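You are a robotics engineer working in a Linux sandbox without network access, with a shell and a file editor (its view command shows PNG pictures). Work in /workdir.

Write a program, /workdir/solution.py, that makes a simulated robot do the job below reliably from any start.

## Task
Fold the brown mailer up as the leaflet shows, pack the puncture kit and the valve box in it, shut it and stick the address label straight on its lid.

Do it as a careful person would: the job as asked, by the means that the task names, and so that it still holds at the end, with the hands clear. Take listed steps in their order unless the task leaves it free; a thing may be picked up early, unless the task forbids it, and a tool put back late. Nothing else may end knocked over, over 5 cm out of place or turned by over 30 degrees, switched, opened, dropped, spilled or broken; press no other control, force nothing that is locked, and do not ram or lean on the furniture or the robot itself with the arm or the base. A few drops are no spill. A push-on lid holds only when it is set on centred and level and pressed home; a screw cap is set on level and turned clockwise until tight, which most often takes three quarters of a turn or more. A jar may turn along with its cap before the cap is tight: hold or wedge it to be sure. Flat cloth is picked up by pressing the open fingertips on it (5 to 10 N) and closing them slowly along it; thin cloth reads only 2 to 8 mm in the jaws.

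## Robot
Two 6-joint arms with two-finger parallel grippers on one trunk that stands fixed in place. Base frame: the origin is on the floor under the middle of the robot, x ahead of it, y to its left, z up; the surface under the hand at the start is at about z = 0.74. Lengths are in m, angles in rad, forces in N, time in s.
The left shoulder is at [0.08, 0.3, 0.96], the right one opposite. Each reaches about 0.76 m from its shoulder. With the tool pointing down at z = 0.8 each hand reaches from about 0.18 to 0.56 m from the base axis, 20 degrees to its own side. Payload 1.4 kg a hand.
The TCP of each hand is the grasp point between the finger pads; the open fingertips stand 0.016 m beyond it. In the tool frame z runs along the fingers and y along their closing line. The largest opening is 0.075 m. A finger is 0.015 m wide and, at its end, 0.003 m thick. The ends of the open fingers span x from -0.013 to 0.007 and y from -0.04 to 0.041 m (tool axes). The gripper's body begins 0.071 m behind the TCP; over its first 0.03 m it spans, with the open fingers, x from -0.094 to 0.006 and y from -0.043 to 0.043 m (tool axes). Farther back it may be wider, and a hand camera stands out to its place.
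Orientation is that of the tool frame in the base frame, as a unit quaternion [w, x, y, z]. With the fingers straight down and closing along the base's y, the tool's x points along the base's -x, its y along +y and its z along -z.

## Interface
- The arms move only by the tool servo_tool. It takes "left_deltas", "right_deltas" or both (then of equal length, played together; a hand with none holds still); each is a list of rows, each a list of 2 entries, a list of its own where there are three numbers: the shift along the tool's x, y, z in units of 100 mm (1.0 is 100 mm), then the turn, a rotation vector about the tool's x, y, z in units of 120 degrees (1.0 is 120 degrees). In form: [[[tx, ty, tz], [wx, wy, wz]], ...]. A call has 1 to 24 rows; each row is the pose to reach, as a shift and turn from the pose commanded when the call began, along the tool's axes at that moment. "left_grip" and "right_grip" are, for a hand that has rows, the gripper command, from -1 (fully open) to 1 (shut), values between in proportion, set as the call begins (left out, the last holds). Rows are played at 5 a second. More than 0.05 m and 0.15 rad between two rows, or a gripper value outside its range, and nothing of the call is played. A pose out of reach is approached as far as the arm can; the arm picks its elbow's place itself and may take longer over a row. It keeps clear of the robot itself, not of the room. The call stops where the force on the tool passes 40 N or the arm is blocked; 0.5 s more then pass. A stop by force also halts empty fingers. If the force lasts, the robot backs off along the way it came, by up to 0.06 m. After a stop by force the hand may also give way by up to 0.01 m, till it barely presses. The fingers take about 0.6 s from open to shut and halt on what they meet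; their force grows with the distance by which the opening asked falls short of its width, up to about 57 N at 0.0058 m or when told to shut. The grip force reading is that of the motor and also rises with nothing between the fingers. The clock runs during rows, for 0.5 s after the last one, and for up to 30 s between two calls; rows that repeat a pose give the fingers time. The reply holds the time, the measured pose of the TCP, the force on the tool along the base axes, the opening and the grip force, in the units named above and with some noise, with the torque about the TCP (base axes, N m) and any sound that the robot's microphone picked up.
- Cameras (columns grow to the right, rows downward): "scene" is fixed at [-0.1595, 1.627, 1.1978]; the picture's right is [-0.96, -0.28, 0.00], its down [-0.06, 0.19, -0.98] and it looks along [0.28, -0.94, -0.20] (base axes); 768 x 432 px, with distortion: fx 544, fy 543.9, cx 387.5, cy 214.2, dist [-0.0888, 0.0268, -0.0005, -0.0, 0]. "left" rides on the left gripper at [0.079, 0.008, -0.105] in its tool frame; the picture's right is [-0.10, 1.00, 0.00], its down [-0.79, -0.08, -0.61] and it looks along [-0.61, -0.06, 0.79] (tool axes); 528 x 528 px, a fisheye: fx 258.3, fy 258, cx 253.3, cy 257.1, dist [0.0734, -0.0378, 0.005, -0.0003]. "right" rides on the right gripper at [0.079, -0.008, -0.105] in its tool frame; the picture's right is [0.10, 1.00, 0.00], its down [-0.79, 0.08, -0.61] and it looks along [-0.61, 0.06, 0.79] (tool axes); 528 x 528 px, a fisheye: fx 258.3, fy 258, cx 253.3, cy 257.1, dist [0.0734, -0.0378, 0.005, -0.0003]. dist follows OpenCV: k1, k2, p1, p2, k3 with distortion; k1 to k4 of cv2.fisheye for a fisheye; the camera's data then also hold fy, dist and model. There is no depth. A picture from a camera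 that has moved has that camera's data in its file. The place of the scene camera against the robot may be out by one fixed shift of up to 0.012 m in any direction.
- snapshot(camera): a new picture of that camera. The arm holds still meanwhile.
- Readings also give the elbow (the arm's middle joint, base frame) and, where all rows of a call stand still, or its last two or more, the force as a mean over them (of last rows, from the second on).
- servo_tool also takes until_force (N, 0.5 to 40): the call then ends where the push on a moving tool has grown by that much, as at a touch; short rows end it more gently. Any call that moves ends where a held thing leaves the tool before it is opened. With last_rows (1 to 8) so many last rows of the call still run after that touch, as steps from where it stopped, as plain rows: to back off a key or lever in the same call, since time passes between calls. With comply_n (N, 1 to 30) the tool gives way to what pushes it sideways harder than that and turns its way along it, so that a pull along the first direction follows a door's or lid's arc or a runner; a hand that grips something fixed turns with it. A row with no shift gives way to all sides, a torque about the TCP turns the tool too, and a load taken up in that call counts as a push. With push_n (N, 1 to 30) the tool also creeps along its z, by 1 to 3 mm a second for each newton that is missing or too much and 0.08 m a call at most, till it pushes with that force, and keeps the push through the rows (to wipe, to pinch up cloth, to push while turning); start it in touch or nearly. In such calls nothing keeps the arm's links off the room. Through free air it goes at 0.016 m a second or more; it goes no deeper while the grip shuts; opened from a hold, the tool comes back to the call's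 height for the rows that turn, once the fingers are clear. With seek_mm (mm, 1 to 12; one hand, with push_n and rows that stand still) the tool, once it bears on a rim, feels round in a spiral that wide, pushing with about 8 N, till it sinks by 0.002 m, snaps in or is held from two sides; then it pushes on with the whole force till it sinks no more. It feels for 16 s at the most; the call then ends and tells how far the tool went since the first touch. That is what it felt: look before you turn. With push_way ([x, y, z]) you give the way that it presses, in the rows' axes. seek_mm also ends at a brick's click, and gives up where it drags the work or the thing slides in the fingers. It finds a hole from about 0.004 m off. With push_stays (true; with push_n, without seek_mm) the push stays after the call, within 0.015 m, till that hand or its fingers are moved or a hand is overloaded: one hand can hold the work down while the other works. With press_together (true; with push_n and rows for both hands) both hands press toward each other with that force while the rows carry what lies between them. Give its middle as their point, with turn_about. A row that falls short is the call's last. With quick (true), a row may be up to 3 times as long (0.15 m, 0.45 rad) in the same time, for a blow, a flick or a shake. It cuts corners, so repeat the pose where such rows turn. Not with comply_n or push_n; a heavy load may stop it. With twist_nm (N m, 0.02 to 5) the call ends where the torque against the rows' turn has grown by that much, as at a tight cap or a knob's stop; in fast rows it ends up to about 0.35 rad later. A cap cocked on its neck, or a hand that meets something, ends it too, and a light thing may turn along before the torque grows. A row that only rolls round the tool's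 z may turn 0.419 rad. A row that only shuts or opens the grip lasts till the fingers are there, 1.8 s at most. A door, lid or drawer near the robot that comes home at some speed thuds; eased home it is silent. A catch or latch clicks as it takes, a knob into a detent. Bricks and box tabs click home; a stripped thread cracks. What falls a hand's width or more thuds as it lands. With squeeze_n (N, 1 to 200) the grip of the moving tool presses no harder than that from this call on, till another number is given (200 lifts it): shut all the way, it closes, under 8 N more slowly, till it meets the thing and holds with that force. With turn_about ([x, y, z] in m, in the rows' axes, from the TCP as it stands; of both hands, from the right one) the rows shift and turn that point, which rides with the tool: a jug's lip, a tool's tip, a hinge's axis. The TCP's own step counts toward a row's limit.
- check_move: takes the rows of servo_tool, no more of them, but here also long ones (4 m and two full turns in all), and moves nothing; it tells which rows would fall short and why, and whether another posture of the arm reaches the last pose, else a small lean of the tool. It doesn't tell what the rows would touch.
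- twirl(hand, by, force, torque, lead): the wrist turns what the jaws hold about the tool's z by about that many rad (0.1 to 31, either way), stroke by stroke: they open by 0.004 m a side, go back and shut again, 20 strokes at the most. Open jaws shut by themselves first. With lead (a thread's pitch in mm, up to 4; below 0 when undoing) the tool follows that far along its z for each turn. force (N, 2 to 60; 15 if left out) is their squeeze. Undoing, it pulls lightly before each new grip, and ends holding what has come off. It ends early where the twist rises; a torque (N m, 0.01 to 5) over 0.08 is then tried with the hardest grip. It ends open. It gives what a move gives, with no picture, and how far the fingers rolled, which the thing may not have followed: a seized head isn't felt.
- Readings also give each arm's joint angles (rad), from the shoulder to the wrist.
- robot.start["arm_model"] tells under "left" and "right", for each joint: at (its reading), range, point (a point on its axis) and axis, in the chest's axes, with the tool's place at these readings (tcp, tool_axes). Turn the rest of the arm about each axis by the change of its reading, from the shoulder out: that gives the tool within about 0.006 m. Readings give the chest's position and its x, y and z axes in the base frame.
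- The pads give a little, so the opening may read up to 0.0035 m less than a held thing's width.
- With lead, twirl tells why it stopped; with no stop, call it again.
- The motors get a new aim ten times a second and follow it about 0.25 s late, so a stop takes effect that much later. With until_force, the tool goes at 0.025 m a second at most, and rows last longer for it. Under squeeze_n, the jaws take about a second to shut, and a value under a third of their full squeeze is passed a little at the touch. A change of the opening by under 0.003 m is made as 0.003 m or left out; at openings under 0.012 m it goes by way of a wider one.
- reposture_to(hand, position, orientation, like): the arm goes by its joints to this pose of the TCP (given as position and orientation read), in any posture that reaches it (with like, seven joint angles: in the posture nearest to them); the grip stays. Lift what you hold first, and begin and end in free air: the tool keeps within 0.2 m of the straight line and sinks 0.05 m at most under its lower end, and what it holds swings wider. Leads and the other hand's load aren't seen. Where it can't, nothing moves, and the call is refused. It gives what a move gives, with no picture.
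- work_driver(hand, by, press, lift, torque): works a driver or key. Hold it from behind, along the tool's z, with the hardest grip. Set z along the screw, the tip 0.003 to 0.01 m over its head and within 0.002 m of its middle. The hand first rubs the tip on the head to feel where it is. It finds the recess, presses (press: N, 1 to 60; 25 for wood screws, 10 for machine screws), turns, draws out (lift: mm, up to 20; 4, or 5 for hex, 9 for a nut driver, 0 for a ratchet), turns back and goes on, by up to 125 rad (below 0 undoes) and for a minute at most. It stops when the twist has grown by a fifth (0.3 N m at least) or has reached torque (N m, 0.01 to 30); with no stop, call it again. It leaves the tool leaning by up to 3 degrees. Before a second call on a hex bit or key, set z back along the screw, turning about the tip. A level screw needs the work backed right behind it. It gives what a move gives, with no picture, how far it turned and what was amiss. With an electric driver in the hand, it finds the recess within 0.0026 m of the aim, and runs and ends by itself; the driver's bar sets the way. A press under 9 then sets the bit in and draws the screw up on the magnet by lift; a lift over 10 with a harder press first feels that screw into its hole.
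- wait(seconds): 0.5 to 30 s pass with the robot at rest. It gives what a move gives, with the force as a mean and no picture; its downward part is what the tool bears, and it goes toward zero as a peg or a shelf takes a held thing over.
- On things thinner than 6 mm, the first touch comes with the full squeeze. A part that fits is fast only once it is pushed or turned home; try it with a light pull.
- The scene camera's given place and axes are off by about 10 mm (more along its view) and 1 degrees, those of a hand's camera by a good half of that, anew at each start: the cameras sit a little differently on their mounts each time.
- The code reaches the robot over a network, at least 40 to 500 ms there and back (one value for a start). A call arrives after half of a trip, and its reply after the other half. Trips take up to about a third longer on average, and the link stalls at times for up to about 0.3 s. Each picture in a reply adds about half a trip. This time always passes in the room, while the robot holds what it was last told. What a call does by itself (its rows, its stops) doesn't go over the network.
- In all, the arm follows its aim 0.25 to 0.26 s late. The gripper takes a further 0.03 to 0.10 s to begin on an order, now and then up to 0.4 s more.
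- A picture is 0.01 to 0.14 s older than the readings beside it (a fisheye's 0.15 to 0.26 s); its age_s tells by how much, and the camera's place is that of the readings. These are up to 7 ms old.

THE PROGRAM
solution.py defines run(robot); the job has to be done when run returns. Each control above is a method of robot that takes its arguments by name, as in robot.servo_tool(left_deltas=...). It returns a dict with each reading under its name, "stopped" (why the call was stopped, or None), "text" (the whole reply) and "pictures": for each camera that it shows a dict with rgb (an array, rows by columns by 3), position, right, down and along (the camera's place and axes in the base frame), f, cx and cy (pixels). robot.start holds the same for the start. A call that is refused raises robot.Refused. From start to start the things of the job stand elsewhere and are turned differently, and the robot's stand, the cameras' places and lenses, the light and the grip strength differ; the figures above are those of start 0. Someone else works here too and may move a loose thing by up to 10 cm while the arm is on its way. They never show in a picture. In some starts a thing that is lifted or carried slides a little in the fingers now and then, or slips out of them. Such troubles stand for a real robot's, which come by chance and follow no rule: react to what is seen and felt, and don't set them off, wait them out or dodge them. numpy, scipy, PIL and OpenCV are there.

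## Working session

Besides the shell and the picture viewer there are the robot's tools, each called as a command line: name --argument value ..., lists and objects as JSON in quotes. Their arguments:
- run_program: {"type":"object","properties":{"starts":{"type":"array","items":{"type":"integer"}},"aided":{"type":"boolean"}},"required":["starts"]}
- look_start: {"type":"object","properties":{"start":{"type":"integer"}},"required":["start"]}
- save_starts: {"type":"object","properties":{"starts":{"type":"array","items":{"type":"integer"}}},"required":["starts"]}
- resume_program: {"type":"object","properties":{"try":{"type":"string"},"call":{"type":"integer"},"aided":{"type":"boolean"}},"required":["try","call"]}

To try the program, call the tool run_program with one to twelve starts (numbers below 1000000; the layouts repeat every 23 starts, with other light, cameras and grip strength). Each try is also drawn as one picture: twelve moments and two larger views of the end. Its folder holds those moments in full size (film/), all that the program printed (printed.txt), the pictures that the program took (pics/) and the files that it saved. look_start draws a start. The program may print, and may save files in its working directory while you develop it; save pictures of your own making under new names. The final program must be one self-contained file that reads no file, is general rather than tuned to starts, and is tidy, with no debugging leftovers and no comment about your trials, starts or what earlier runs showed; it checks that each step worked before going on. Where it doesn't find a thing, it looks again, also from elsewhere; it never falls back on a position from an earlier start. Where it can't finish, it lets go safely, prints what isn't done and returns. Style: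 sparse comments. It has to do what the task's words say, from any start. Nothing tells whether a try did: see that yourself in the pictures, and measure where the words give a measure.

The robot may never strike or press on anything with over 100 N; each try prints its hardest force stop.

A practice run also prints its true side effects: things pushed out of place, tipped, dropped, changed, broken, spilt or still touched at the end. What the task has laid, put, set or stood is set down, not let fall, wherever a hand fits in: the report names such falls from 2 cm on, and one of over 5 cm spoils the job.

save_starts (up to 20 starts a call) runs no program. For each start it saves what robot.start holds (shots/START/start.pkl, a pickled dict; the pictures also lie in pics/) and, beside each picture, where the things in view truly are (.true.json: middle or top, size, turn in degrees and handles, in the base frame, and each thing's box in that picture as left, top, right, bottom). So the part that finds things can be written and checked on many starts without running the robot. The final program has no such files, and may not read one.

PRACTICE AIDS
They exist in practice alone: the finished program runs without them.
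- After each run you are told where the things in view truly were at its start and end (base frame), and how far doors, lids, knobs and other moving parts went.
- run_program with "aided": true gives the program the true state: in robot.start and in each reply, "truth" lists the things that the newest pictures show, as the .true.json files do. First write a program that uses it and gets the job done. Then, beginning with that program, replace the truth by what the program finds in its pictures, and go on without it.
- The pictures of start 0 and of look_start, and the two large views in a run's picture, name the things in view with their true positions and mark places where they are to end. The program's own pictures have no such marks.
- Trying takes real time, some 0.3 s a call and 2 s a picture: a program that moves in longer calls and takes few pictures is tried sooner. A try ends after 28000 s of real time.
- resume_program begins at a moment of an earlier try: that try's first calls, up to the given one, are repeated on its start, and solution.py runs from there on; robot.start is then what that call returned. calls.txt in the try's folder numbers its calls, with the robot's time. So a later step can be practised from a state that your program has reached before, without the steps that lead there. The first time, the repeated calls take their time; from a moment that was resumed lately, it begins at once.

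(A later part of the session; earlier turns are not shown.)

```bash
cd /workdir/dev; cat p4_plan.py
```

```text
# ---------------------------------------------------------------- choosing how to do a step

# A fingertip pose in the mailer's frame, with the jaws' gap and the force to exert.
Key = namedtuple("Key", "tip R gap push")
Plan = namedtuple("Plan", "score step arm way seat")
TILTS = np.array([tool(*a) for a in product(range(0, 360, 30), (-20, 0, 20, 40), (-45, -30, -15, 0, 15, 30, 45))])
TURNS = np.arccos(np.clip((np.einsum("aij,bij->ab", TILTS, TILTS) - 1) / 2, -1, 1))
ENOUGH = 0.02


def stacked(keys):
    return Key(*map(np.array, zip(*keys)))


def pick(keys, index):
    return Key(*(a[index] for a in keys))


def placed(key, pose):
    """The key's fingertip pose in the room, for a mailer at pose (x, y, yaw)."""
    turn = rz(pose[..., 2])
    return apply(turn, key.tip) + pose[..., :3] * vec(1, 1, 0) + TABLE * UP, turn @ key.R


def stylus(point, R, push=(0, 0, 0)):
    """The shut fingers with their lowest corner at point (mm)."""
    corner = -6 * np.tanh(20 * R[..., 2:, 0]) * R[..., 0]
    return Key((np.asarray(point) - corner) * MM, R, 0.0, wrench(push))


def bent(state, **angles):
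    state = state.copy()
    for name, angle in angles.items():
        state[2 + INDEX[name]] = rad(angle)
    return state


def local_shape(state):
    return Shape(np.r_[0, 0, 0, state[3:]])


def from_card(centres, states, without=(), skip=0):
    """Room between balls in the mailer's frame and the card in any of the states; skip leaves the fingertips out."""
    keep = np.flatnonzero((np.arange(centres.shape[-2]) >= FINGERS) | (np.arange(centres.shape[-2]) % (FINGERS // 2) >= skip))
    points = centres[..., keep, :] + TABLE * UP
    near = np.min([card_distance(local_shape(state), points, without) for state in states], 0)
    return (np.minimum(near, points[..., 2] - TABLE) - RADII[keep]).min(-1)


def ease_at(room, arm, keys, pose):
    """The room that an arm has at the keys, and the balls that it fills, and the same with its links where they are commanded to."""
    q = inverse(arm.side, *placed(keys, pose))
    told = q + joint_loads(arm.side, q, keys.push @ rz(-pose[..., 2])) * (1 / STIFFNESS + FLEX)
    centres, as_told = balls(arm.side, q, keys.gap), balls(arm.side, told, keys.gap)
    ease = np.minimum.reduce([0.1 * leeway(q), leeway(q), 0.1 * leeway(told) + 0.01, room.free(centres),
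                              (SHELF.distance(as_told) - SHELF_MARGIN - RADII).min(-1)])
    return ease, centres, np.where(LINK[:, None], as_told, centres)


def links_from_card(centres, state, pose):
    return (card_distance(Shape(np.r_[pose[:3], state[3:]]), centres[..., LINK, :]) - RADII[LINK]).min(-1)


class Step:
    """One piece of work: the ways to go about it, the keys of each, and how the other hand may hold the mailer."""
    hold, angle, after = None, None, {}
    # The room that it wants, and poses of the mailer (x, y, yaw in degrees) near which it tends to have it.
    need, spots = 0.016, [(0.42, 0.04, -90)]

    @property
    def title(self):
        return f"{type(self).__name__.lower()} {self.name}"

    def offer(self, ways, keys, states, merit, choices=60):
        """Keep the ways for which the mailer itself leaves most room; each key goes with a state of the mailer."""
        best = np.argsort(-merit)[:min(choices, (merit > 0).sum() + 1)]
        self.ways, self.keys, self.states, self.merit = [ways[k] for k in best], pick(keys, best), states, merit[best]

    def frames(self, pose):
        return pose

    def ease(self, room, arm, keys, pose):
        ease, centres, as_told = ease_at(room, arm, keys, self.frames(pose))
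        links = [links_from_card(centres[:, k], state, pose) for k, state in enumerate(self.states)]
        return np.minimum(ease, np.transpose(links)), as_told

    def candidates(self, room, arm, pose):
        ease, centres = self.ease(room, arm, self.keys, pose)
        return [(min(e, ENOUGH, m) + 0.1 * (min(e, 0.05) + m), arm, *rest)
                for e, m, *rest in zip(ease.min(1), self.merit, self.ways, centres)]

    def headroom(self, pose):
        """The room that the card itself has to swing in under the robot's shelf."""
        points = np.vstack([contour for state in self.states for contour in Shape(np.r_[pose[:3], state[3:]]).contours])
        return SHELF.distance(points).min() - 0.035

    def best(self, room, pose, least=-1):
        """The plan with most room; below least, its score is only an upper bound."""
        found = [way for arm in room.body.arms for way in self.candidates(room, arm, pose)]
        best, seats, headroom = Plan(-1, self, None, None, None), {}, self.headroom(pose)
        for score, arm, way, worker in sorted([(room.swayed(f[0]), *f[1:]) for f in found], key=lambda f: -f[0])[:10]:
            score, seat = min(score, headroom), None
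            if self.hold and score > max(best.score, least):
                if arm not in seats:
                    seats[arm] = self.hold.seats(room, room.other(arm), pose, self.states[::2])
                some, ease, centres = seats[arm]
                ease = room.swayed(np.min([ease] + [apart(centres, pose) for pose in worker], 0))
                seat = self.hold.ways[some[ease.argmax()]]
                score = min(score, min(ease.max(), ENOUGH) + 0.2 * ease.max())
            if score > best.score:
                best = Plan(score, self, arm, way, seat)
        return best

    def perform(self, job, arm, way, seat):
        holder = job.room.other(arm)
        job.park(arm if self.hold else holder)
        if self.hold:
            self.hold.take(job, holder, seat)
        self.do(job, arm, way, seat)
        job.eyes.expect(10, **self.after)
        if self.hold:
            job.park(arm)
            self.hold.release(job, holder, seat)


class Either:
    """Steps that do the same; whichever has most room is taken."""

    def __init__(self, *steps):
        self.steps, self.title, self.need, self.spots = steps, steps[0].title, steps[0].need, steps[0].spots

    def best(self, room, pose, least=-1):
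        return max((step.best(room, pose, least) for step in self.steps), key=lambda plan: plan.score)


class Hold(Step):
    """Ways for a hand to keep the mailer in place; the last key of each is the one that is held."""

    def seats(self, room, arm, pose, states):
        ease, centres, as_told = ease_at(room, arm, self.keys, pose)
        ease = np.minimum(ease.min(1), self.merit)
        some = np.argsort(-ease)[:250]
        links = [links_from_card(centres[some, -1], state, pose) for state in states]
        return some, np.min([ease[some]] + links, 0), as_told[some, -1]


# ---------------------------------------------------------------- where to put the mailer

GRID = np.stack(np.meshgrid(np.arange(0.27, 0.64, 0.015), np.arange(-0.245, 0.36, 0.015), rad(np.arange(-180, 180, 7.5)),
                            indexing="ij"), -1)


def wrap(angle):
    return (angle + np.pi) % (2 * np.pi) - np.pi


def between(a, b, count):
    step = b - a
    step[2] = wrap(step[2])
    return a + np.linspace(0, 1, count)[:, None] * step


def travel(a, b):
    return norm((b - a)[..., :2]) + 0.15 * np.abs(wrap((b - a)[..., 2]))


def lack_of_room(steps, room, pose, enough=np.inf):
    """By how much the tightest of the steps falls short; the reckoning ends once that passes enough."""
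    lack = -np.inf if room.shunned is None else 0.01 - travel(room.shunned, pose[:3]) / 6
    for step in steps:
        if lack < enough:
            lack = max(lack, step.need - step.best(room, pose, step.need - enough).score)
    return lack


class Floor:
    """The poses to which the mailer, folded as it is, can be slid without meeting anything."""

    def __init__(self, room, state):
        self.room, self.start = room, state[:3]
        shape, outside = local_shape(state), np.ones((400, 400), np.uint8)
        for R, t, outline in zip(shape.R, shape.t, OUTLINES):
            cv2.fillConvexPoly(outside, np.int32(np.round((outline @ R[:2, :2].T + t[:2]) / (2 * MM) + 200)), 0)
        self.field = cv2.distanceTransform(outside, cv2.DIST_L2, 5) * 2 * MM
        self.feet = vec(*product((-0.083, 0.083), (-0.062, 0.062), [0]), shape.at("back", 0, 116) * vec(1, 1, 0))
        self.things = np.vstack([block.outline() for block in room.blocks.values()] + [vec(0.1, 0, 0)])
        self.poses = np.vstack([GRID.reshape(-1, 3), self.start])
        clear = np.concatenate([self.clearance(part) for part in np.array_split(self.poses, 20)])
        index = np.arange(len(self.poses) - 1).reshape(GRID.shape[:3])
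        near = np.flatnonzero(travel(self.start, self.poses) < 0.03)
        pairs = [(index[1:], index[:-1]), (index[:, 1:], index[:, :-1]), (index, np.roll(index, 1, 2)),
                 (near, np.full_like(near, len(self.poses) - 1))]
        a, b = (np.concatenate([pair[k].ravel() for pair in pairs]) for k in (0, 1))
        tight = np.minimum(clear[a], clear[b])
        a, b, tight = (v[tight > min(0.012, clear[-1] - 2 * MM)] for v in (a, b, tight))
        cost = (travel(self.poses[a], self.poses[b]) + 1e-6) * (1 + 200 * np.maximum(0.025 - tight, 0))
        self.cost, self.before = dijkstra(coo_matrix((cost, (a, b)), (len(clear),) * 2), False, len(clear) - 1, True)
        self.cost[:-1][clear[:-1] < 0.014] = np.inf

    def distance(self, poses, points):
        """From the card, with the mailer at each pose, to the nearest of the points."""
        local = (points - poses[..., None, :]) @ rz(poses[..., 2])
        cells = np.clip(np.round(local[..., :2] / (2 * MM) + 200).astype(int), 0, 399)
        return self.field[cells[..., 1], cells[..., 0]].min(-1)

    def clearance(self, poses):
        feet = self.feet @ rz(-poses[..., 2]) + poses[..., None, :]
        return np.minimum(self.distance(poses, self.things), self.room.on_table(feet).min(-1) + 0.01)

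    def way_to(self, goal):
        """Poses along a way to the goal, in as few straight slides as may be."""
        stops = [np.where(np.isfinite(self.cost), travel(goal, self.poses), np.inf).argmin()]
        while self.before[stops[-1]] >= 0:
            stops.append(self.before[stops[-1]])
        stops, way = self.poses[stops], [self.start]
        while len(stops) > 1:
            for k, stop in enumerate(stops[:-1]):
                leg = between(way[-1], stop, int(travel(way[-1], stop) / 0.008) + 2)
                if self.clearance(leg).min() > min(self.clearance(stops[k:]).min(), 0.025) - 3 * MM:
                    break
            way, stops = way + list(leg[1:]), stops[:k + 1]
        return np.array(way)

    def place_for(self, steps):
        """A pose at which the steps have room, or the roomiest found; poses near one that fails are tried late."""
        spots = np.array(steps[0].spots) * (1, 1, rad(1))
        doubt = 0.3 * self.cost + travel(self.poses[:, None], spots).min(1) + 0.15 * self.room.whim * self.room.chance.random(len(self.cost))
        best = lack_of_room(steps, self.room, self.start) - 2 * MM, self.start
        for tries in range(150):
            k = doubt.argmin()
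            if best[0] <= max(tries - 25, 0) * 0.08 * MM or not np.isfinite(doubt[k]):
                break
            lack = lack_of_room(steps, self.room, self.poses[k], best[0])
            log("    try", self.poses[k] * (1e3, 1e3, deg(1)), "lack %.1f" % (lack * 1e3))  # DEV
            if lack < max(best[0] - MM, 1e-9):
                best = lack, self.poses[k]
            doubt += (0.02 + 5 * min(lack, 0.02)) * np.exp(-(travel(self.poses, self.poses[k]) / 0.05) ** 2)
        return best[1]
```

```bash
cd /workdir/dev; sed -n 1,560p p5_steps.py
```

```text
# ---------------------------------------------------------------- the steps

class Side:
    """Poses for work at one side of the mailer: the jaws close along u, which runs outward; lengths in mm."""

    def __init__(self, out, flip, along, pitch):
        self.turn, self.flip, self.along, self.pitch = rz(rad(out)), flip, along, pitch

    def key(self, u, z, lean, gap=0, push=(0, 0), finger=1):
        """The end of the outer finger (or, with -1, the inner) at (u, z), the hand leaning outward."""
        R = self.turn @ tool(90 * self.flip, self.pitch, lean * self.flip)
        corner = R @ vec(6 * np.sign(self.pitch), -finger * self.flip * gap / 2, 0) * MM
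        tip = self.turn @ vec(u, self.along, z) * MM - corner
        return Key(tip, R, gap * MM, wrench(self.turn @ vec(push[0], 0, push[1]), corner))


def sides(out, alongs, pitches=(-20, -10, 0, 10, 20, 30)):
    return [Side(out, *way) for way in product((1, -1), alongs, pitches)]


def slack(key):
    return key._replace(push=SLACK)


def with_parts(name):
    return [part for part in NAMES if MOVES_WITH[INDEX[part], INDEX[name]]]


class Press(Hold):
    """A fingertip presses on the card."""

    def __init__(self, states, points, force, height=CARD, tilts=TILTS):
        ways = [stylus((*point, height), R, -force * UP) for point in points for R in tilts]
        keys = pick(stacked(ways), (slice(None), None))
        room = 2 * from_card(hand_balls(*keys[:3]), states, skip=3)[:, 0] - MM
        self.offer(ways, keys, states, np.minimum(room, 0.028 - 0.025 * (1 + keys.R[:, 0, 2, 2])), len(ways))

    def take(self, job, arm, seat):
        job.approach(arm, slack(seat)._replace(tip=seat.tip + 10 * MM * UP))
        job.follow(arm, [slack(seat), seat], 0.02)
        job.eyes.moved()

    def release(self, job, arm, seat):
        job.leave(arm, -0.03 * arm.aim[1][:, 2])


class Pinch(Hold):
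    """A standing panel is pinched from above; if a wall is named, that is then brought to the angle."""

    def __init__(self, states, name, points, force=0, wall=None, angle=0, squeeze=22):
        self.name, self.wall, self.angle, self.force, self.squeeze = name, wall, angle, force, squeeze
        self.after = {wall: np.clip(angle, -2, 89)} if wall else {}
        ways, state = list(product(points, (1, -1), (-55, -45, -30, -15, 0, 15, 30, 45, 55))), states[0]
        upright = self.stood(state, angle)
        keys = stacked([stacked([self.at(way, state, 40, 36), self.at(way, state, 0, 36), self.at(way, upright, press=force)]) for way in ways])
        centres = hand_balls(*keys[:3])
        room = np.minimum(from_card(centres[:, :2], [state], [name], skip=3).min(1), from_card(centres[:, 2], states[1:] + [upright], [name], skip=3))
        self.offer(ways, keys, [state, state, upright], 2 * room - 1e-4 * np.abs([way[2] for way in ways]), len(ways))

    def stood(self, state, angle):
        return bent(state, **{self.wall: angle}) if self.wall else state

    def at(self, way, state, off=0, gap=CARD, press=0, lift=0):
        (x, y), flip, pitch = way
        shape, along = local_shape(state), rz(rad(pitch)) @ vec(0, -np.sign(y), 0)
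        R = shape.R[INDEX[self.name]] @ np.array([np.cross(flip * UP, along), flip * UP, along]).T
        return Key(shape.at(self.name, x, y + off * np.sign(y)) + (lift * MM - TABLE) * UP, R, gap * MM, wrench(-press * UP))

    def grip(self, job, arm, way):
        job.approach(arm, self.at(way, job.state, 40, 36))
        job.follow(arm, [self.at(way, job.state, 0, 36)], 0.04)
        job.body.settle(arm)
        job.squeeze(arm, self.squeeze)
        job.eyes.moved(3 * MM, 3)

    def take(self, job, arm, way):
        self.grip(job, arm, way)
        if self.wall:
            angles = np.linspace(job.eyes.angle(self.wall), self.angle, 3)
            job.follow(arm, [self.at(way, self.stood(job.state, angle), press=3) for angle in angles], 0.03, 1)
            job.eyes.expect(3, **{self.wall: self.angle})
        else:
            job.follow(arm, [self.at(way, job.state, press=self.force)], 0.03, 1)

    def release(self, job, arm, way):
        job.follow(arm, [self.at(way, job.state)], 0.03, 1)
        job.unclasp(arm, 40)
        job.follow(arm, [self.at(way, job.state, 40, 40)], 0.05)
        job.eyes.expect(**{self.wall or self.name: None})
        job.eyes.moved(2 * MM, 1)

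    def do(self, job, arm, way, seat):
        self.take(job, arm, way)
        job.dwell(2)
        self.release(job, arm, way)


def handle(states, force=0):
    """The front wall is held a little short of upright, or a side's top would come down on it."""
    return Pinch(states, "front", [(x, -88) for x in (-45, -25, 0, 25, 45)], force, "front", 86.5)


def on_side_wall(states):
    return Press(states, list(product((-81, 81), (-35, 0, 35))), 14, TOP, TILTS[np.abs(TILTS[:, 0, 0]) < 0.5])


class Slide:
    """A fingertip of each hand bears on the flat card and takes it along a way."""
    POINTS = {"base": [(x, y) for x in (-62, 62) for y in (-42, 42)], "back": [(-45, 90), (45, 90)],
              "lid": [(x, y) for x in (-50, 50) for y in (150, 212)],
              "outer_l": [(-115, -35), (-115, 35)], "outer_r": [(115, -35), (115, 35)]}
    LEANS = np.array([tool(*a) for a in product(range(-90, 91, 30), (-15, 0, 20, 35), (-25, 0, 25))])

    def __init__(self, room, state, poses):
        self.poses = poses
        flat = [name for name in self.POINTS if (np.abs(state[3:-1][MOVES_WITH[INDEX[name]][1:]]) < rad(10)).all()]
        points = vec(*[(*point, CARD) for name in flat for point in self.POINTS[name]])
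        if state[2 + INDEX["lid"]] > rad(60):
            points = vec(*product((-68, 68), (-46, 46), [TOP]))
        some, found = poses[np.linspace(0, len(poses) - 1, 5).astype(int)], []
        for arm in room.body.arms:
            keys = self.keys(arm, points[:, None, None], self.LEANS[:, None], some)
            ease, _, centres = ease_at(room, arm, keys, some)
            ease = np.minimum(ease, 2 * room.on_table(centres[..., 0, :])).min(-1)
            ease = np.minimum(ease, 0.03) - 0.03 * (1 + self.LEANS[:, 2, 2])
            k = np.repeat(np.arange(len(points)), 12), np.argsort(-ease, 1)[:, :12].ravel()
            card = 2 * from_card(hand_balls(keys.tip[k], keys.R[k], 0.0), [state], skip=3).min(-1) + 4 * MM
            found.append((points[k[0]], self.LEANS[k[1]], np.minimum(ease[k], card), centres[k]))
        left, right = found
        lever = norm(left[0][:, None] - right[0]) * MM
        score = np.minimum(np.minimum.outer(left[2], right[2]), (lever - 0.13) / 2)
        for j in np.argsort(-score.max(0)):
            score[:, j] = np.min([score[:, j]] + [apart(left[3][:, k], right[3][j, k]) for k in range(len(some))], 0)
        best = np.unravel_index(room.swayed(score).argmax(), score.shape)
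        self.score, self.seats = score[best], [(hand[0][k], hand[1][k]) for hand, k in zip(found, best)]

    @staticmethod
    def keys(arm, point, lean, poses):
        """The hand keeps its bearing to the arm while the card turns under it."""
        reach = placed(Key(point * MM, DOWN, 0, 0), poses)[0] - foot(arm.side)
        return stylus(point, rz(np.arctan2(reach[..., 1], reach[..., 0]) - poses[..., 2]) @ lean, -9 * UP)

    def do(self, job):
        arms = job.body.arms
        # The hand that reaches farther across goes first.
        order = sorted(zip(arms, self.seats), key=lambda pair: pair[0].side * placed(self.keys(pair[0], *pair[1], job.state[:3]), job.state)[0][1])
        job.park(order[1][0])
        for arm, seat in order:
            key = self.keys(arm, *seat, job.state[:3])
            job.approach(arm, slack(key)._replace(tip=key.tip + 10 * MM * UP))
        poses = self.poses + np.linspace(1, 0, len(self.poses))[:, None] * wrap(job.state[:3] - self.poses[0])
        tracks = {arm: placed(self.keys(arm, *seat, poses), poses) for arm, seat in zip(arms, self.seats)}

        def both(rows, lift, press, drag, speed):
            job.body.play({arm: [(tips[k] + lift * UP, R[k], wrench(drag * unit(np.gradient(tips, axis=0))[k] - press * UP)) for k in rows]
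                           for arm, (tips, R) in tracks.items()}, speed)

        both([0], 0, 0, 0, 0.02)
        both([0], 0, 9, 0, 0.02)
        job.eyes.moved(8 * MM, 4, poses[-1])
        both(range(len(poses)), 0, 9, 4, 0.06)
        both([-1], 0, 0, 0, 0.03)
        both([-1], 0.02, 0, 0, 0.04)


class Carry:
    """The mailer is dragged along a way by its front wall."""

    def __init__(self, room, state, poses):
        self.poses, self.hold, self.score = poses, handle([state]), -np.inf
        some = poses[np.linspace(0, len(poses) - 1, 7).astype(int)]
        for arm in room.body.arms:
            ease = np.min([self.hold.ease(room, arm, self.hold.keys, pose)[0].min(1) for pose in some], 0)
            ease = np.minimum(np.minimum(ease, self.hold.merit), 0.03) - 1e-4 * np.abs([way[0][0] for way in self.hold.ways])
            if ease.max() > self.score:
                self.score, self.arm, self.way = ease.max(), arm, self.hold.ways[ease.argmax()]

    def do(self, job):
        job.park(job.room.other(self.arm))
        self.hold.grip(job, self.arm, self.way)
        poses = self.poses + np.linspace(1, 0, len(self.poses))[:, None] * wrap(job.state[:3] - self.poses[0])
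        key = self.hold.at(self.way, job.state, lift=5)
        job.eyes.moved(4 * MM, 3, poses[-1])
        job.body.play({self.arm: list(zip(*placed(key, poses)))}, 0.06)
        self.hold.release(job, self.arm, self.way)


class Prise(Step):
    """One fingertip stands on the card while the other, squeezing a flat panel's edge, swings it up till the crease sets."""
    name, hinge, length = "front", 61.5, 55
    spots = [(0.4, 0.04, -55), (0.4, 0.02, -130), (0.38, 0.15, -45), (0.37, 0.14, -145), (0.48, 0.05, 5), (0.48, 0.05, 35),
             (0.48, 0.04, 150), (0.48, 0.04, 178)]

    def __init__(self, state, angle):
        self.angle, self.after = angle, {"front": spring_back(angle)}
        self.rest = max(0, deg(state[2 + INDEX["front"]]))
        ways = sides(-90, (-60, -35, 35, 60), (-10, 0, 10, 20))
        keys = stacked([stacked(self.path(way)[3::2] + self.path(way)[-1:]) for way in ways])
        room = 8 * MM + 2 * from_card(hand_balls(*keys[:3]), [state], with_parts("front"), skip=6).min(-1)
        self.offer(ways, keys, [state] * 5, np.minimum(room, ENOUGH) - 1e-4 * np.abs([way.pitch for way in ways]))

    def path(self, way):
        foot = vec(self.hinge + self.length * np.cos(rad(self.rest)) - 70, CARD)
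        key = partial(way.key, lean=2.4, gap=75, finger=-1)
        drop = self.length * np.sin(rad(self.rest))
        keys = [key(foot[0], 13 + drop), key(*foot), key(*foot)._replace(push=wrench(-10 * UP)), key(*foot, push=(0, -28))]
        keys[-1].push[1] *= 0.75
        for angle in np.linspace(self.rest, self.angle, 7):
            span = vec(self.hinge, 0) + self.length * polar(angle) - foot
            lean = np.arcsin(drop / norm(span)) - np.arctan2(span[1], span[0])
            keys.append(way.key(*foot, deg(lean), np.sqrt(span @ span - drop ** 2), (-6, -28), -1))
        return keys

    def do(self, job, arm, way, seat):
        keys = self.path(way)
        job.approach(arm, keys[0])
        job.follow(arm, keys[1:4], 0.02)
        job.follow(arm, keys[3:4], 0.02, 1, squeeze_n=16, rest=6)
        for part in (keys[4:7], keys[7:9], keys[9:]):
            job.follow(arm, part, 0.01, 1)
        job.follow(arm, [keys[-1]._replace(push=keys[-1].push / 3)], 0.02, -1, squeeze_n=200)
        job.leave(arm)


def finger_skin():
    """Points on a finger, from the end of its gripping face; y runs toward its back."""
    up = np.arange(0, 57, 2.0)
    back, thick = np.interp(up, (0, 22, 36, 56), (5, 16, 27, 56)), np.interp(up, (0, 16, 32, 56), (3, 5.5, 10, 20))
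    return np.vstack([np.c_[x, y, -up] for x, share in ((6 + 0 * up, 1), (3 - back / 2, 1), (-back, 0.6)) for y in (0 * up, share * thick)]) * MM


SKIN = finger_skin()


def spring_back(angle):
    return 0.6 * (angle - 12)


def strain(ease):
    return np.exp(-np.maximum(ease, -0.05) / 0.006)


def easiest_paths(ease, turning):
    """For each tilt at the middle key: the cost of the easiest run of tilts through all keys, and that run."""
    cost, middle = strain(ease), ease.shape[1] // 2
    total, runs = cost[:, middle].copy(), [np.arange(len(ease))]
    for columns in (range(middle), range(ease.shape[1] - 1, middle, -1)):
        so_far, came = 0, []
        for k in columns:
            options = so_far + cost[:, k] + (turning[k].T if k < middle else turning[k - 1])
            came.append(options.argmin(1))
            so_far = options.min(1)
        total += so_far
        runs.reverse()
        for step in came[::-1]:
            runs.append(step[runs[-1]])
    return total, np.transpose(runs)


class Fold(Step):
    """A fingertip pushes a panel round its crease from behind. A route lists (angle, x, y, force), with places on the flat blank."""

    def __init__(self, state, name, touched, routes, seats, press, gap=0.0, dwell=6):
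        self.name, self.touched, self.gap, self.dwell, self.angle = name, touched, gap, dwell, routes[0][-1][0]
        self.angles = np.linspace(deg(state[2 + INDEX[name]]), self.angle, 8)
        self.states = [self.bent(state, angle) for angle in self.angles]
        usable = np.abs(TILTS[:, 2, 1]) > (0.3 if gap else -1)
        turns, self.tilts = TURNS[usable][:, usable], TILTS[usable]
        self.turning = np.where(turns < rad(37), 0.08 * turns, 1e6)
        # Till it yields again, a crease that has been bent before takes less force.
        share = np.minimum((self.angles - self.angles[0] + 16) / (0.54 * abs(self.angles[0]) + 16), 1)
        marks = [[np.interp(self.angles, *np.transpose(route)[[0, k]]) for k in (1, 2, 3)] for route in routes]
        self.routes = [self.follow(np.c_[x, y, share * force]) for x, y, force in marks]
        self.hold, self.after = self.holder(seats, press), {name: max(spring_back(self.angles[-1]) + 5, self.angles[0])}

    def holder(self, seats, press):
        return Press(self.states, seats, press)

    def bent(self, state, angle):
        return bent(state, **{self.name: angle})

    def leading(self, state, lead):
        return 1 + lead

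    def touch(self, shape, point, normal):
        """Where the pushing finger's end is when it bears on the card at or beside the point, and by how much it leads the rest."""
        R = self.tilts
        lower = -np.sign(R[:, 2, 1] + 1e-9)[:, None] * R[..., 1]
        skin = SKIN[:, :1] * R[:, None, :, 0] + SKIN[:, 1:2] * lower[:, None] + SKIN[:, 2:] * R[:, None, :, 2]
        if not self.gap:
            skin = np.concatenate([skin, skin - 2 * SKIN[:, 1:2] * lower[:, None]], 1)
        upper = np.resize(SKIN[:, 2], skin.shape[1]) < -0.02
        end, lead, some = np.tile(point, (len(R), 1)), np.zeros(len(R)), np.arange(len(R))
        for share in (0.8, 0.8, 0.8, 1):
            depth = np.full(skin[some].shape[:2], -0.03)
< truncated lines 298-299 >
...e] + skin[some] - shape.t[k]) @ shape.R[k]
                depth = np.maximum(depth, np.where(beyond_outline(k, local[..., :2]) < 0, local[..., 2] + CARD / 2 * MM, -1))
            sunk = np.maximum(depth.max(1), -6 * MM)
            end[some] -= sunk[:, None] * normal
            lead[some] = depth[:, ~upper].max(1) - depth[:, upper].max(1)
            lack = np.maximum(TABLE - end[some, 2] - skin[some, :, 2].min(1), 0)
            end[some] += (share * lack / R[some, 2, 2])[:, None] * R[some, :, 2]
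            some = some[lack > 0]
        return end, lower, lead

    def follow(self, marks):
        """For each tilt of the hand: keys that just touch the card, how well they do, and the way in."""
        R, keys, merit, gap = self.tilts, [], [], np.full(len(self.tilts), self.gap)
        for state, (x, y, force) in zip(self.states, marks):
            shape = local_shape(state)
            k = min(map(INDEX.get, self.touched), key=lambda k: beyond_outline(k, vec(x, y) * MM))
            point, normal = shape.at(NAMES[k], x, y), shape.R[k][:, 2]
            end, lower, lead = self.touch(shape, point, normal)
            tip = end - self.gap / 2 * lower - TABLE * UP
            slant = np.minimum(R[..., 2] @ normal, 0)
            push = force * (1 + slant ** 2)[:, None] * unit(normal - slant[:, None] * R[..., 2])
            keys.append(Key(tip, R, gap, np.stack([push, np.cross(self.gap / 2 * lower, push)], 1)))
            centres = hand_balls(tip, R, gap)
            body = card_distance(shape, centres[:, FINGERS:] + TABLE * UP) - RADII[FINGERS:centres.shape[1]]
            overlap = -beyond_outline(k, ((end - shape.t[k]) @ shape.R[k])[:, :2])
            merit.append(np.min([8 * MM + 2 * from_card(centres, [state], self.touched, skip=3), 4 * MM + 2 * body.min(1),
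                                 0.1 * (slant + 0.95), 8 * MM + 3 * overlap,
                                 0.05 + (end - point) @ normal, self.leading(state, lead)], 0))
            if len(keys) == 1:
                away = tip - 0.012 * (R[..., 2] + normal)
                away[:, 2] = np.maximum(away[:, 2], np.minimum(tip[:, 2] + 8 * MM, 0.025))
        sweeps = np.array([self.sweep(keys[k:k + 2], merit[k:k + 2], self.states[k:k + 2]) for k in range(len(keys) - 1)])
        return Key(*(np.swapaxes(a, 0, 1) for a in stacked(keys))), np.transpose(merit), away, sweeps

    def sweep(self, keys, merit, states):
        """For each pair of tilts at two keys: the room that the hand has on its way from one to the other."""
        room, shape = np.full(self.turning.shape, 0.05), local_shape(np.mean(states, 0))
        i, j = np.nonzero((self.turning < 1) & (merit[0][:, None] > 0) & (merit[1] > 0))
        a, b = (hand_balls(*key[:3]) + TABLE * UP for key in keys)
        radii = RADII[:a.shape[1]]
        near = [card_distance(shape, centres, self.touched) - radii for centres in (a, b)]
        pair, ball = np.nonzero((near[0][i] + near[1][j] < norm(a[i] - b[j]) + 0.01) & (norm(a[i] - b[j]) > 0.025))
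        for t in (0.25, 0.5, 0.75):
            distance = card_distance(shape, (1 - t) * a[i[pair], ball] + t * b[j[pair], ball], self.touched) - radii[ball]
            np.minimum.at(room, (i[pair], j[pair]), 8 * MM + 2 * distance)
        return room

    def candidates(self, room, arm, pose):
        found, columns = [], np.arange(len(self.states))
        for keys, merit, away, sweeps in self.routes:
            ease, centres = self.ease(room, arm, keys, pose)
            ease = np.minimum(ease, merit)
            outside = ease_at(room, arm, slack(pick(keys, (slice(None), 0)))._replace(tip=away), pose)[0]
            ease[:, 0] = np.minimum(ease[:, 0], outside + 8 * MM)
            cost, runs = easiest_paths(np.minimum(ease, 0.03), self.turning + strain(sweeps))
            for run in runs[np.argsort(cost)[:8]]:
                least = min(ease[run, columns].min(), sweeps[columns[:-1], run[:-1], run[1:]].min())
                found.append((min(least, ENOUGH) + 0.2 * least - 5e-4 * self.turning[run[1:], run[:-1]].sum() / 0.08,
                              arm, (pick(keys, (run, columns)), away[run[0]]), centres[run, columns]))
        return found

    def do(self, job, arm, way, seat):
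        keys = [pick(way[0], k) for k in range(len(self.states))]
        outside = slack(keys[0])._replace(tip=way[1])
        low = self.gap and keys[0].tip[2] < 0.02
        job.approach(arm, outside)
        if low:
            job.follow(arm, [outside._replace(tip=np.r_[outside.tip[:2], keys[0].tip[2]], push=wrench(-UP))], 0.02)
        job.follow(arm, [keys[0]._replace(push=keys[0].push / 2 - wrench(2 * UP * low))], 0.02)
        job.bear(arm, keys[1:] + keys[-1:])
        job.dwell(self.dwell)
        job.eyes.expect(12, **self.after)
        job.follow(arm, [slack(key) for key, angle in zip(keys, self.angles) if angle > spring_back(self.angles[-1]) - 20][::-1], 0.08)
        job.leave(arm, -0.04 * arm.aim[1][:, 2])


class Front(Fold):
    spots = Prise.spots

    def __init__(self, state, angle):
        routes = [[(0, x, -108, 4), (60, x, -106, 4.5), (angle, x, -103, 5)] for x in (-35, 35)]
        super().__init__(state, "front", with_parts("front"), routes, list(product((-45, -20, 0, 20, 45), (10, 35))), 24, 0.03, 4)

    def leading(self, state, lead):
        """While the wall is low, the finger has to point in under it."""
        return 0.05 * self.tilts[:, 1, 2] + (state[2 + INDEX["front"]] + state[-1] > rad(50))


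class Tilt(Fold):
    """With the back wall held down, the base is swung up: that opens the way to get behind the wall."""
    spots, leading = Prise.spots, Front.leading

    def __init__(self, state, angle):
        routes = [[(0, x, -108, 1.5), (22, x, -99, 1.5), (45, x, -93, 1.5), (angle, x, -92, 1.5)] for x in (-35, 35)]
        super().__init__(state, "back", with_parts("front"), routes, list(product((-50, -25, 0, 25, 50), (88, 98))), 20, 0.03, 4)
        self.after["rock"] = self.after["back"]

    def bent(self, state, angle):
        return bent(state, back=angle, rock=angle)


class Flatten(Step):
    """A mailer that has come to rest on its back wall is tipped back onto its base."""
    name, after, need = "rock", {"rock": 0}, 0.008

    def __init__(self, state):
        states = [bent(state, rock=share * deg(state[-1])) for share in (1, 1, 0.5, 0)]
        ways = list(product(product((-50, 0, 50), (0, 25)), TILTS[TILTS[:, 2, 2] < -0.8]))
        shapes = list(map(local_shape, states))
        keys = stacked([stacked([stylus((shape.at("base", *point, off) - TABLE * UP) / MM, R) for shape, off in zip(shapes, (18, 2, 2, 3))])
                        for point, R in ways])
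        centres = hand_balls(*keys[:3])
        room = np.min([from_card(centres[:, k], [s], skip=3) for k, s in enumerate(states)], 0)
        self.offer([pick(keys, k) for k in range(len(ways))], keys, states, 2 * room, 200)

    def do(self, job, arm, way, seat):
        job.approach(arm, pick(way, 0))
        job.follow(arm, [pick(way, k) for k in (1, 2, 3)], 0.03)
        job.leave(arm)


class Back(Fold):
    need, spots = 0.009, Prise.spots

    def __init__(self, state, angle):
        routes = [[(30, s * 90, 168, 1.5), (60, s * 80, 160, 1.5), (95, s * 45, 155, 1.7), (122, s * 15, 124, 3.5), (140, s * 5, 94, 7), (angle, s * 5, 92, 9)]
                  for s in (-1, 1)]
        super().__init__(state, "back", ["back", "lid", "wing_l", "wing_r"], routes, list(product((-125, -112, 112, 125), (-30, -12))), 17, dwell=20)
        # So far over, the ears bear on the side walls and bend back.
        self.after.update(back_ear_l=-25, back_ear_r=-25)


class Ear(Fold):
    """An ear is pushed low down and with the very fingertip, or its wall would bend instead."""
    need = 0.014

    def __init__(self, state, name, angle):
        self.wall = NAMES[PARENT[INDEX[name]]]
        x, y = 123 * (1 if name.endswith("_r") else -1), 75 * (1 if self.wall == "back" else -1)
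        route = [(0, x, y, 1), (80, x, 1.05 * y, 1.3), (angle, x, y, 1.5)]
        super().__init__(state, name, [name], [route], list(product((-45, -20, 0, 20, 45), (-30, 0, 25))), 12, dwell=3)
        self.after[self.wall] = deg(self.states[-1][2 + INDEX[self.wall]])

    def bent(self, state, angle):
        return bent(state, **{self.name: angle, self.wall: deg(state[2 + INDEX[self.wall]]) - 6 * np.sin(rad(min(angle, 90)))})

    def leading(self, state, lead):
        return np.maximum(0.012 + 2 * lead, 0.009 + 0.2 * lead) + 0.04 * np.sin(state[2 + INDEX[self.name]]) ** 4


class Wing(Fold):
    """A lid wing is pushed round while the other hand pinches the tuck flap."""
    spots = [(0.36, 0.03, -92)]

    def __init__(self, state, name, angle):
        s = 1 if name.endswith("_r") else -1
        super().__init__(state, name, [name], [[(0, s * 106, y, 2.5), (angle, s * 108, y, 3)] for y in (190, 205)], [(s * 25, 250), (s * 45, 250)], 6, dwell=8)

    def holder(self, seats, press):
        return Pinch(self.states[:1], "tuck", seats, press, squeeze=30)


class Roll(Step):
    """The side is swung up by its end; with the jaws astride it, the inner wall is turned down and pinched home."""
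    # Outer, top and inner crease angles; the hand's lean; the jaws' gap; the force.
    RISE = ((5, 6, 5, 42, 0, 1), (14, 16, 10, 42, 0, 2), (30, 23, 11, 42, 10, 2), (50, 21, 9, 42, 30, 2), (70, 18, 7, 42, 50, 2),
            (90, 18, 7, 42, 66, 3), (92, 36, 13, 38, 68, 4))
    OVER = ((91, 61, 13, 24, 66, 4), (90, 80, 23, 14, 58, 4), (90, 91, 42, 7, 47, 4), (90, 92, 58, 2, 35, 4), (90, 92, 70, 0, 26, 3))
    spots = [(0.42, 0.04, -90), (0.42, 0.16, -90), (0.38, 0.275, -68), (0.47, 0.18, -60)]

    def __init__(self, state, end):
        self.name, parts = "inner" + end, [name + end for name in ("outer", "top", "inner")]
        self.rest = [deg(state[2 + INDEX[part]]) for part in parts]
        self.flat, self.sprung, marks = self.rest[0] < 9, sum(self.rest) > 120, np.array(self.RISE + self.OVER)
        self.marks = marks[marks[:, :3].sum(1) > (250 if sum(self.rest) > 250 else 200 if self.sprung else sum(self.rest) + 5)]
        self.first = (*self.rest, *(np.interp(sum(self.rest), marks[:, :3].sum(1), marks[:, k]) for k in (3, 4)), 0)
        ways, some = sides(0 if end == "_r" else 180, (-15, -5, 5), range(-30, 41, 10)), self.marks[::-2]
        keys = stacked([stacked(self.under(way)[1:2] + [self.at(way, *mark) for mark in some]) for way in ways])
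        room = 8 * MM + 2 * from_card(hand_balls(*keys[:3]), [state], parts + ["front_ear" + end, "back_ear" + end], skip=6).min(-1)
        states = [bent(state, front=90, **dict(zip(parts, mark))) for mark in (self.rest, *some)]
        self.offer(ways, keys, states, np.minimum(room, ENOUGH) - 1e-4 * np.abs([way.pitch for way in ways]))
        self.hold, self.after = handle([state] + states, 12), dict.fromkeys(parts, 88)

    def under(self, way):
        if self.flat:
            return [way.key(216, 14, 38), way.key(210, 3, 38), way.key(187, 3, 38)]
        if sum(self.rest) > 250:
            return [way.key(78, z, 0, 30, finger=0) for z in (75, 60, 30)]
        if self.sprung:
            # The outer finger stands the wall up again.
            points = [vec(83.2, CARD / 2) + 42 * polar(angle) + np.interp(angle, (30, 60), (9, 2)) * polar(angle - 90)
                      for angle in np.linspace(self.rest[0], 92, 4)]
            return [way.key(*point, 30, 70) for point in [points[0] + vec(4, 0) + off * polar(60) for off in (35, 0)] + points]
        return [self.at(way, *self.first, off=off) for off in (14, 8, 0)]

    def at(self, way, outer, top, inner, lean, gap, force, off=0):
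        """The inner finger behind the side's end: the edge bears on the finger till the fingertip bears on the card."""
        slopes = np.cumsum((outer, top, inner))
        edge = vec(83.2, CARD / 2) + polar(slopes) @ (55.1, 6.8, 53.5) + CARD / 2 * polar(slopes[-1] - 90)
        slope = max(slopes[-1], 99 - lean)
        point = edge - np.interp(slope, (140, 230), (13, 10)) * polar(slope) + (off + np.interp(slope, (100, 230), (2.5, 0))) * polar(slope - 90)
        return way.key(*point, lean, gap, force * polar(slope + 90), -1)

    def do(self, job, arm, way, seat):
        holder, clicks = job.room.other(arm), job.body.clicks
        job.done.discard("seat top" + self.name[-2:])
        job.approach(arm, self.under(way)[0])
        job.follow(arm, self.under(way)[1:2], 0.02)
        held = partial(self.hold.at, seat, self.hold.stood(job.state, self.hold.angle))
        job.follow(holder, [held(lift=34 * self.flat)], 0.04, 1)
        job.follow(arm, self.under(way)[2:], 0.02)
        job.follow(holder, [held(), held(press=12)], 0.03, 1)
        for mark in self.marks:
            job.follow(arm, [self.at(way, *mark)], 0.05)
            if mark[1] < 40 and norm(arm.tip - arm.aim[0]) > 0.014 * job.tries[self.title]:
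                job.body.play({arm: [arm.pose]}, 0.04)
                raise Snag("the side won't come up")
        job.follow(arm, [way.key(75, 11, 0, 28, finger=0)], 0.02)
        for force, u in ((18, 77), (30, 79)):
            job.squeeze(arm, force)
            job.follow(arm, [way.key(u, 14, 0, 10, finger=0)], 0.02, 1, rest=3)
        # A light pinch that slips down the wall draws the tabs into their slots.
        gap = arm.gap / MM + 0.6
        for attempt in range(4):
            if job.body.clicks > clicks:
                break
            if attempt:
                job.unclasp(arm, 14)
                job.follow(arm, [way.key(79, 24, 0, 14, finger=0)], 0.03)
            job.unclasp(arm, gap)
            squeeze = arm.squeeze
            for z, force in ((14, 4), (10, 9), (12, 0)):
                job.follow(arm, [way.key(79, z, 0, gap, (0, -force), finger=0)], 0.02)
            gap += 0.3 if squeeze > 10 else -0.3
        job.unclasp(arm, 28)
        job.leave(arm, 60 * MM * UP)


class Seat(Step):
    """The fingertips, set across a rolled wall's top, press its tabs home."""

    def __init__(self, state, end):
        self.name, self.x = "top" + end, 79 if end == "_r" else -79
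        self.after = {name + end: 90 for name in ("outer", "top", "inner")}
        ways = [tool(heading, pitch, lean) for heading, pitch, lean in product((0, 180), (-8, 0, 8), range(-40, 41, 10))]
        keys = stacked([stacked([self.at(R, 72), self.at(R, 58, 22)]) for R in ways])
        self.offer(ways, keys, [state] * 2, np.minimum(2 * from_card(hand_balls(*keys[:3]), [state], skip=3).min(1), ENOUGH)
                   - 0.01 * (1 + keys.R[:, 0, 2, 2]))

    def at(self, R, z, force=0):
        return Key(vec(self.x, -8, z) * MM, R, 0.0, wrench(-force * UP))

    def do(self, job, arm, way, seat):
        job.approach(arm, self.at(way, 70))
        job.follow(arm, [self.at(way, 58, force) for force in (0, 20)], 0.02, rest=3)
        job.leave(arm)


Grip = namedtuple("Grip", "spot flip pitch along skew")


class Move(Step):
```

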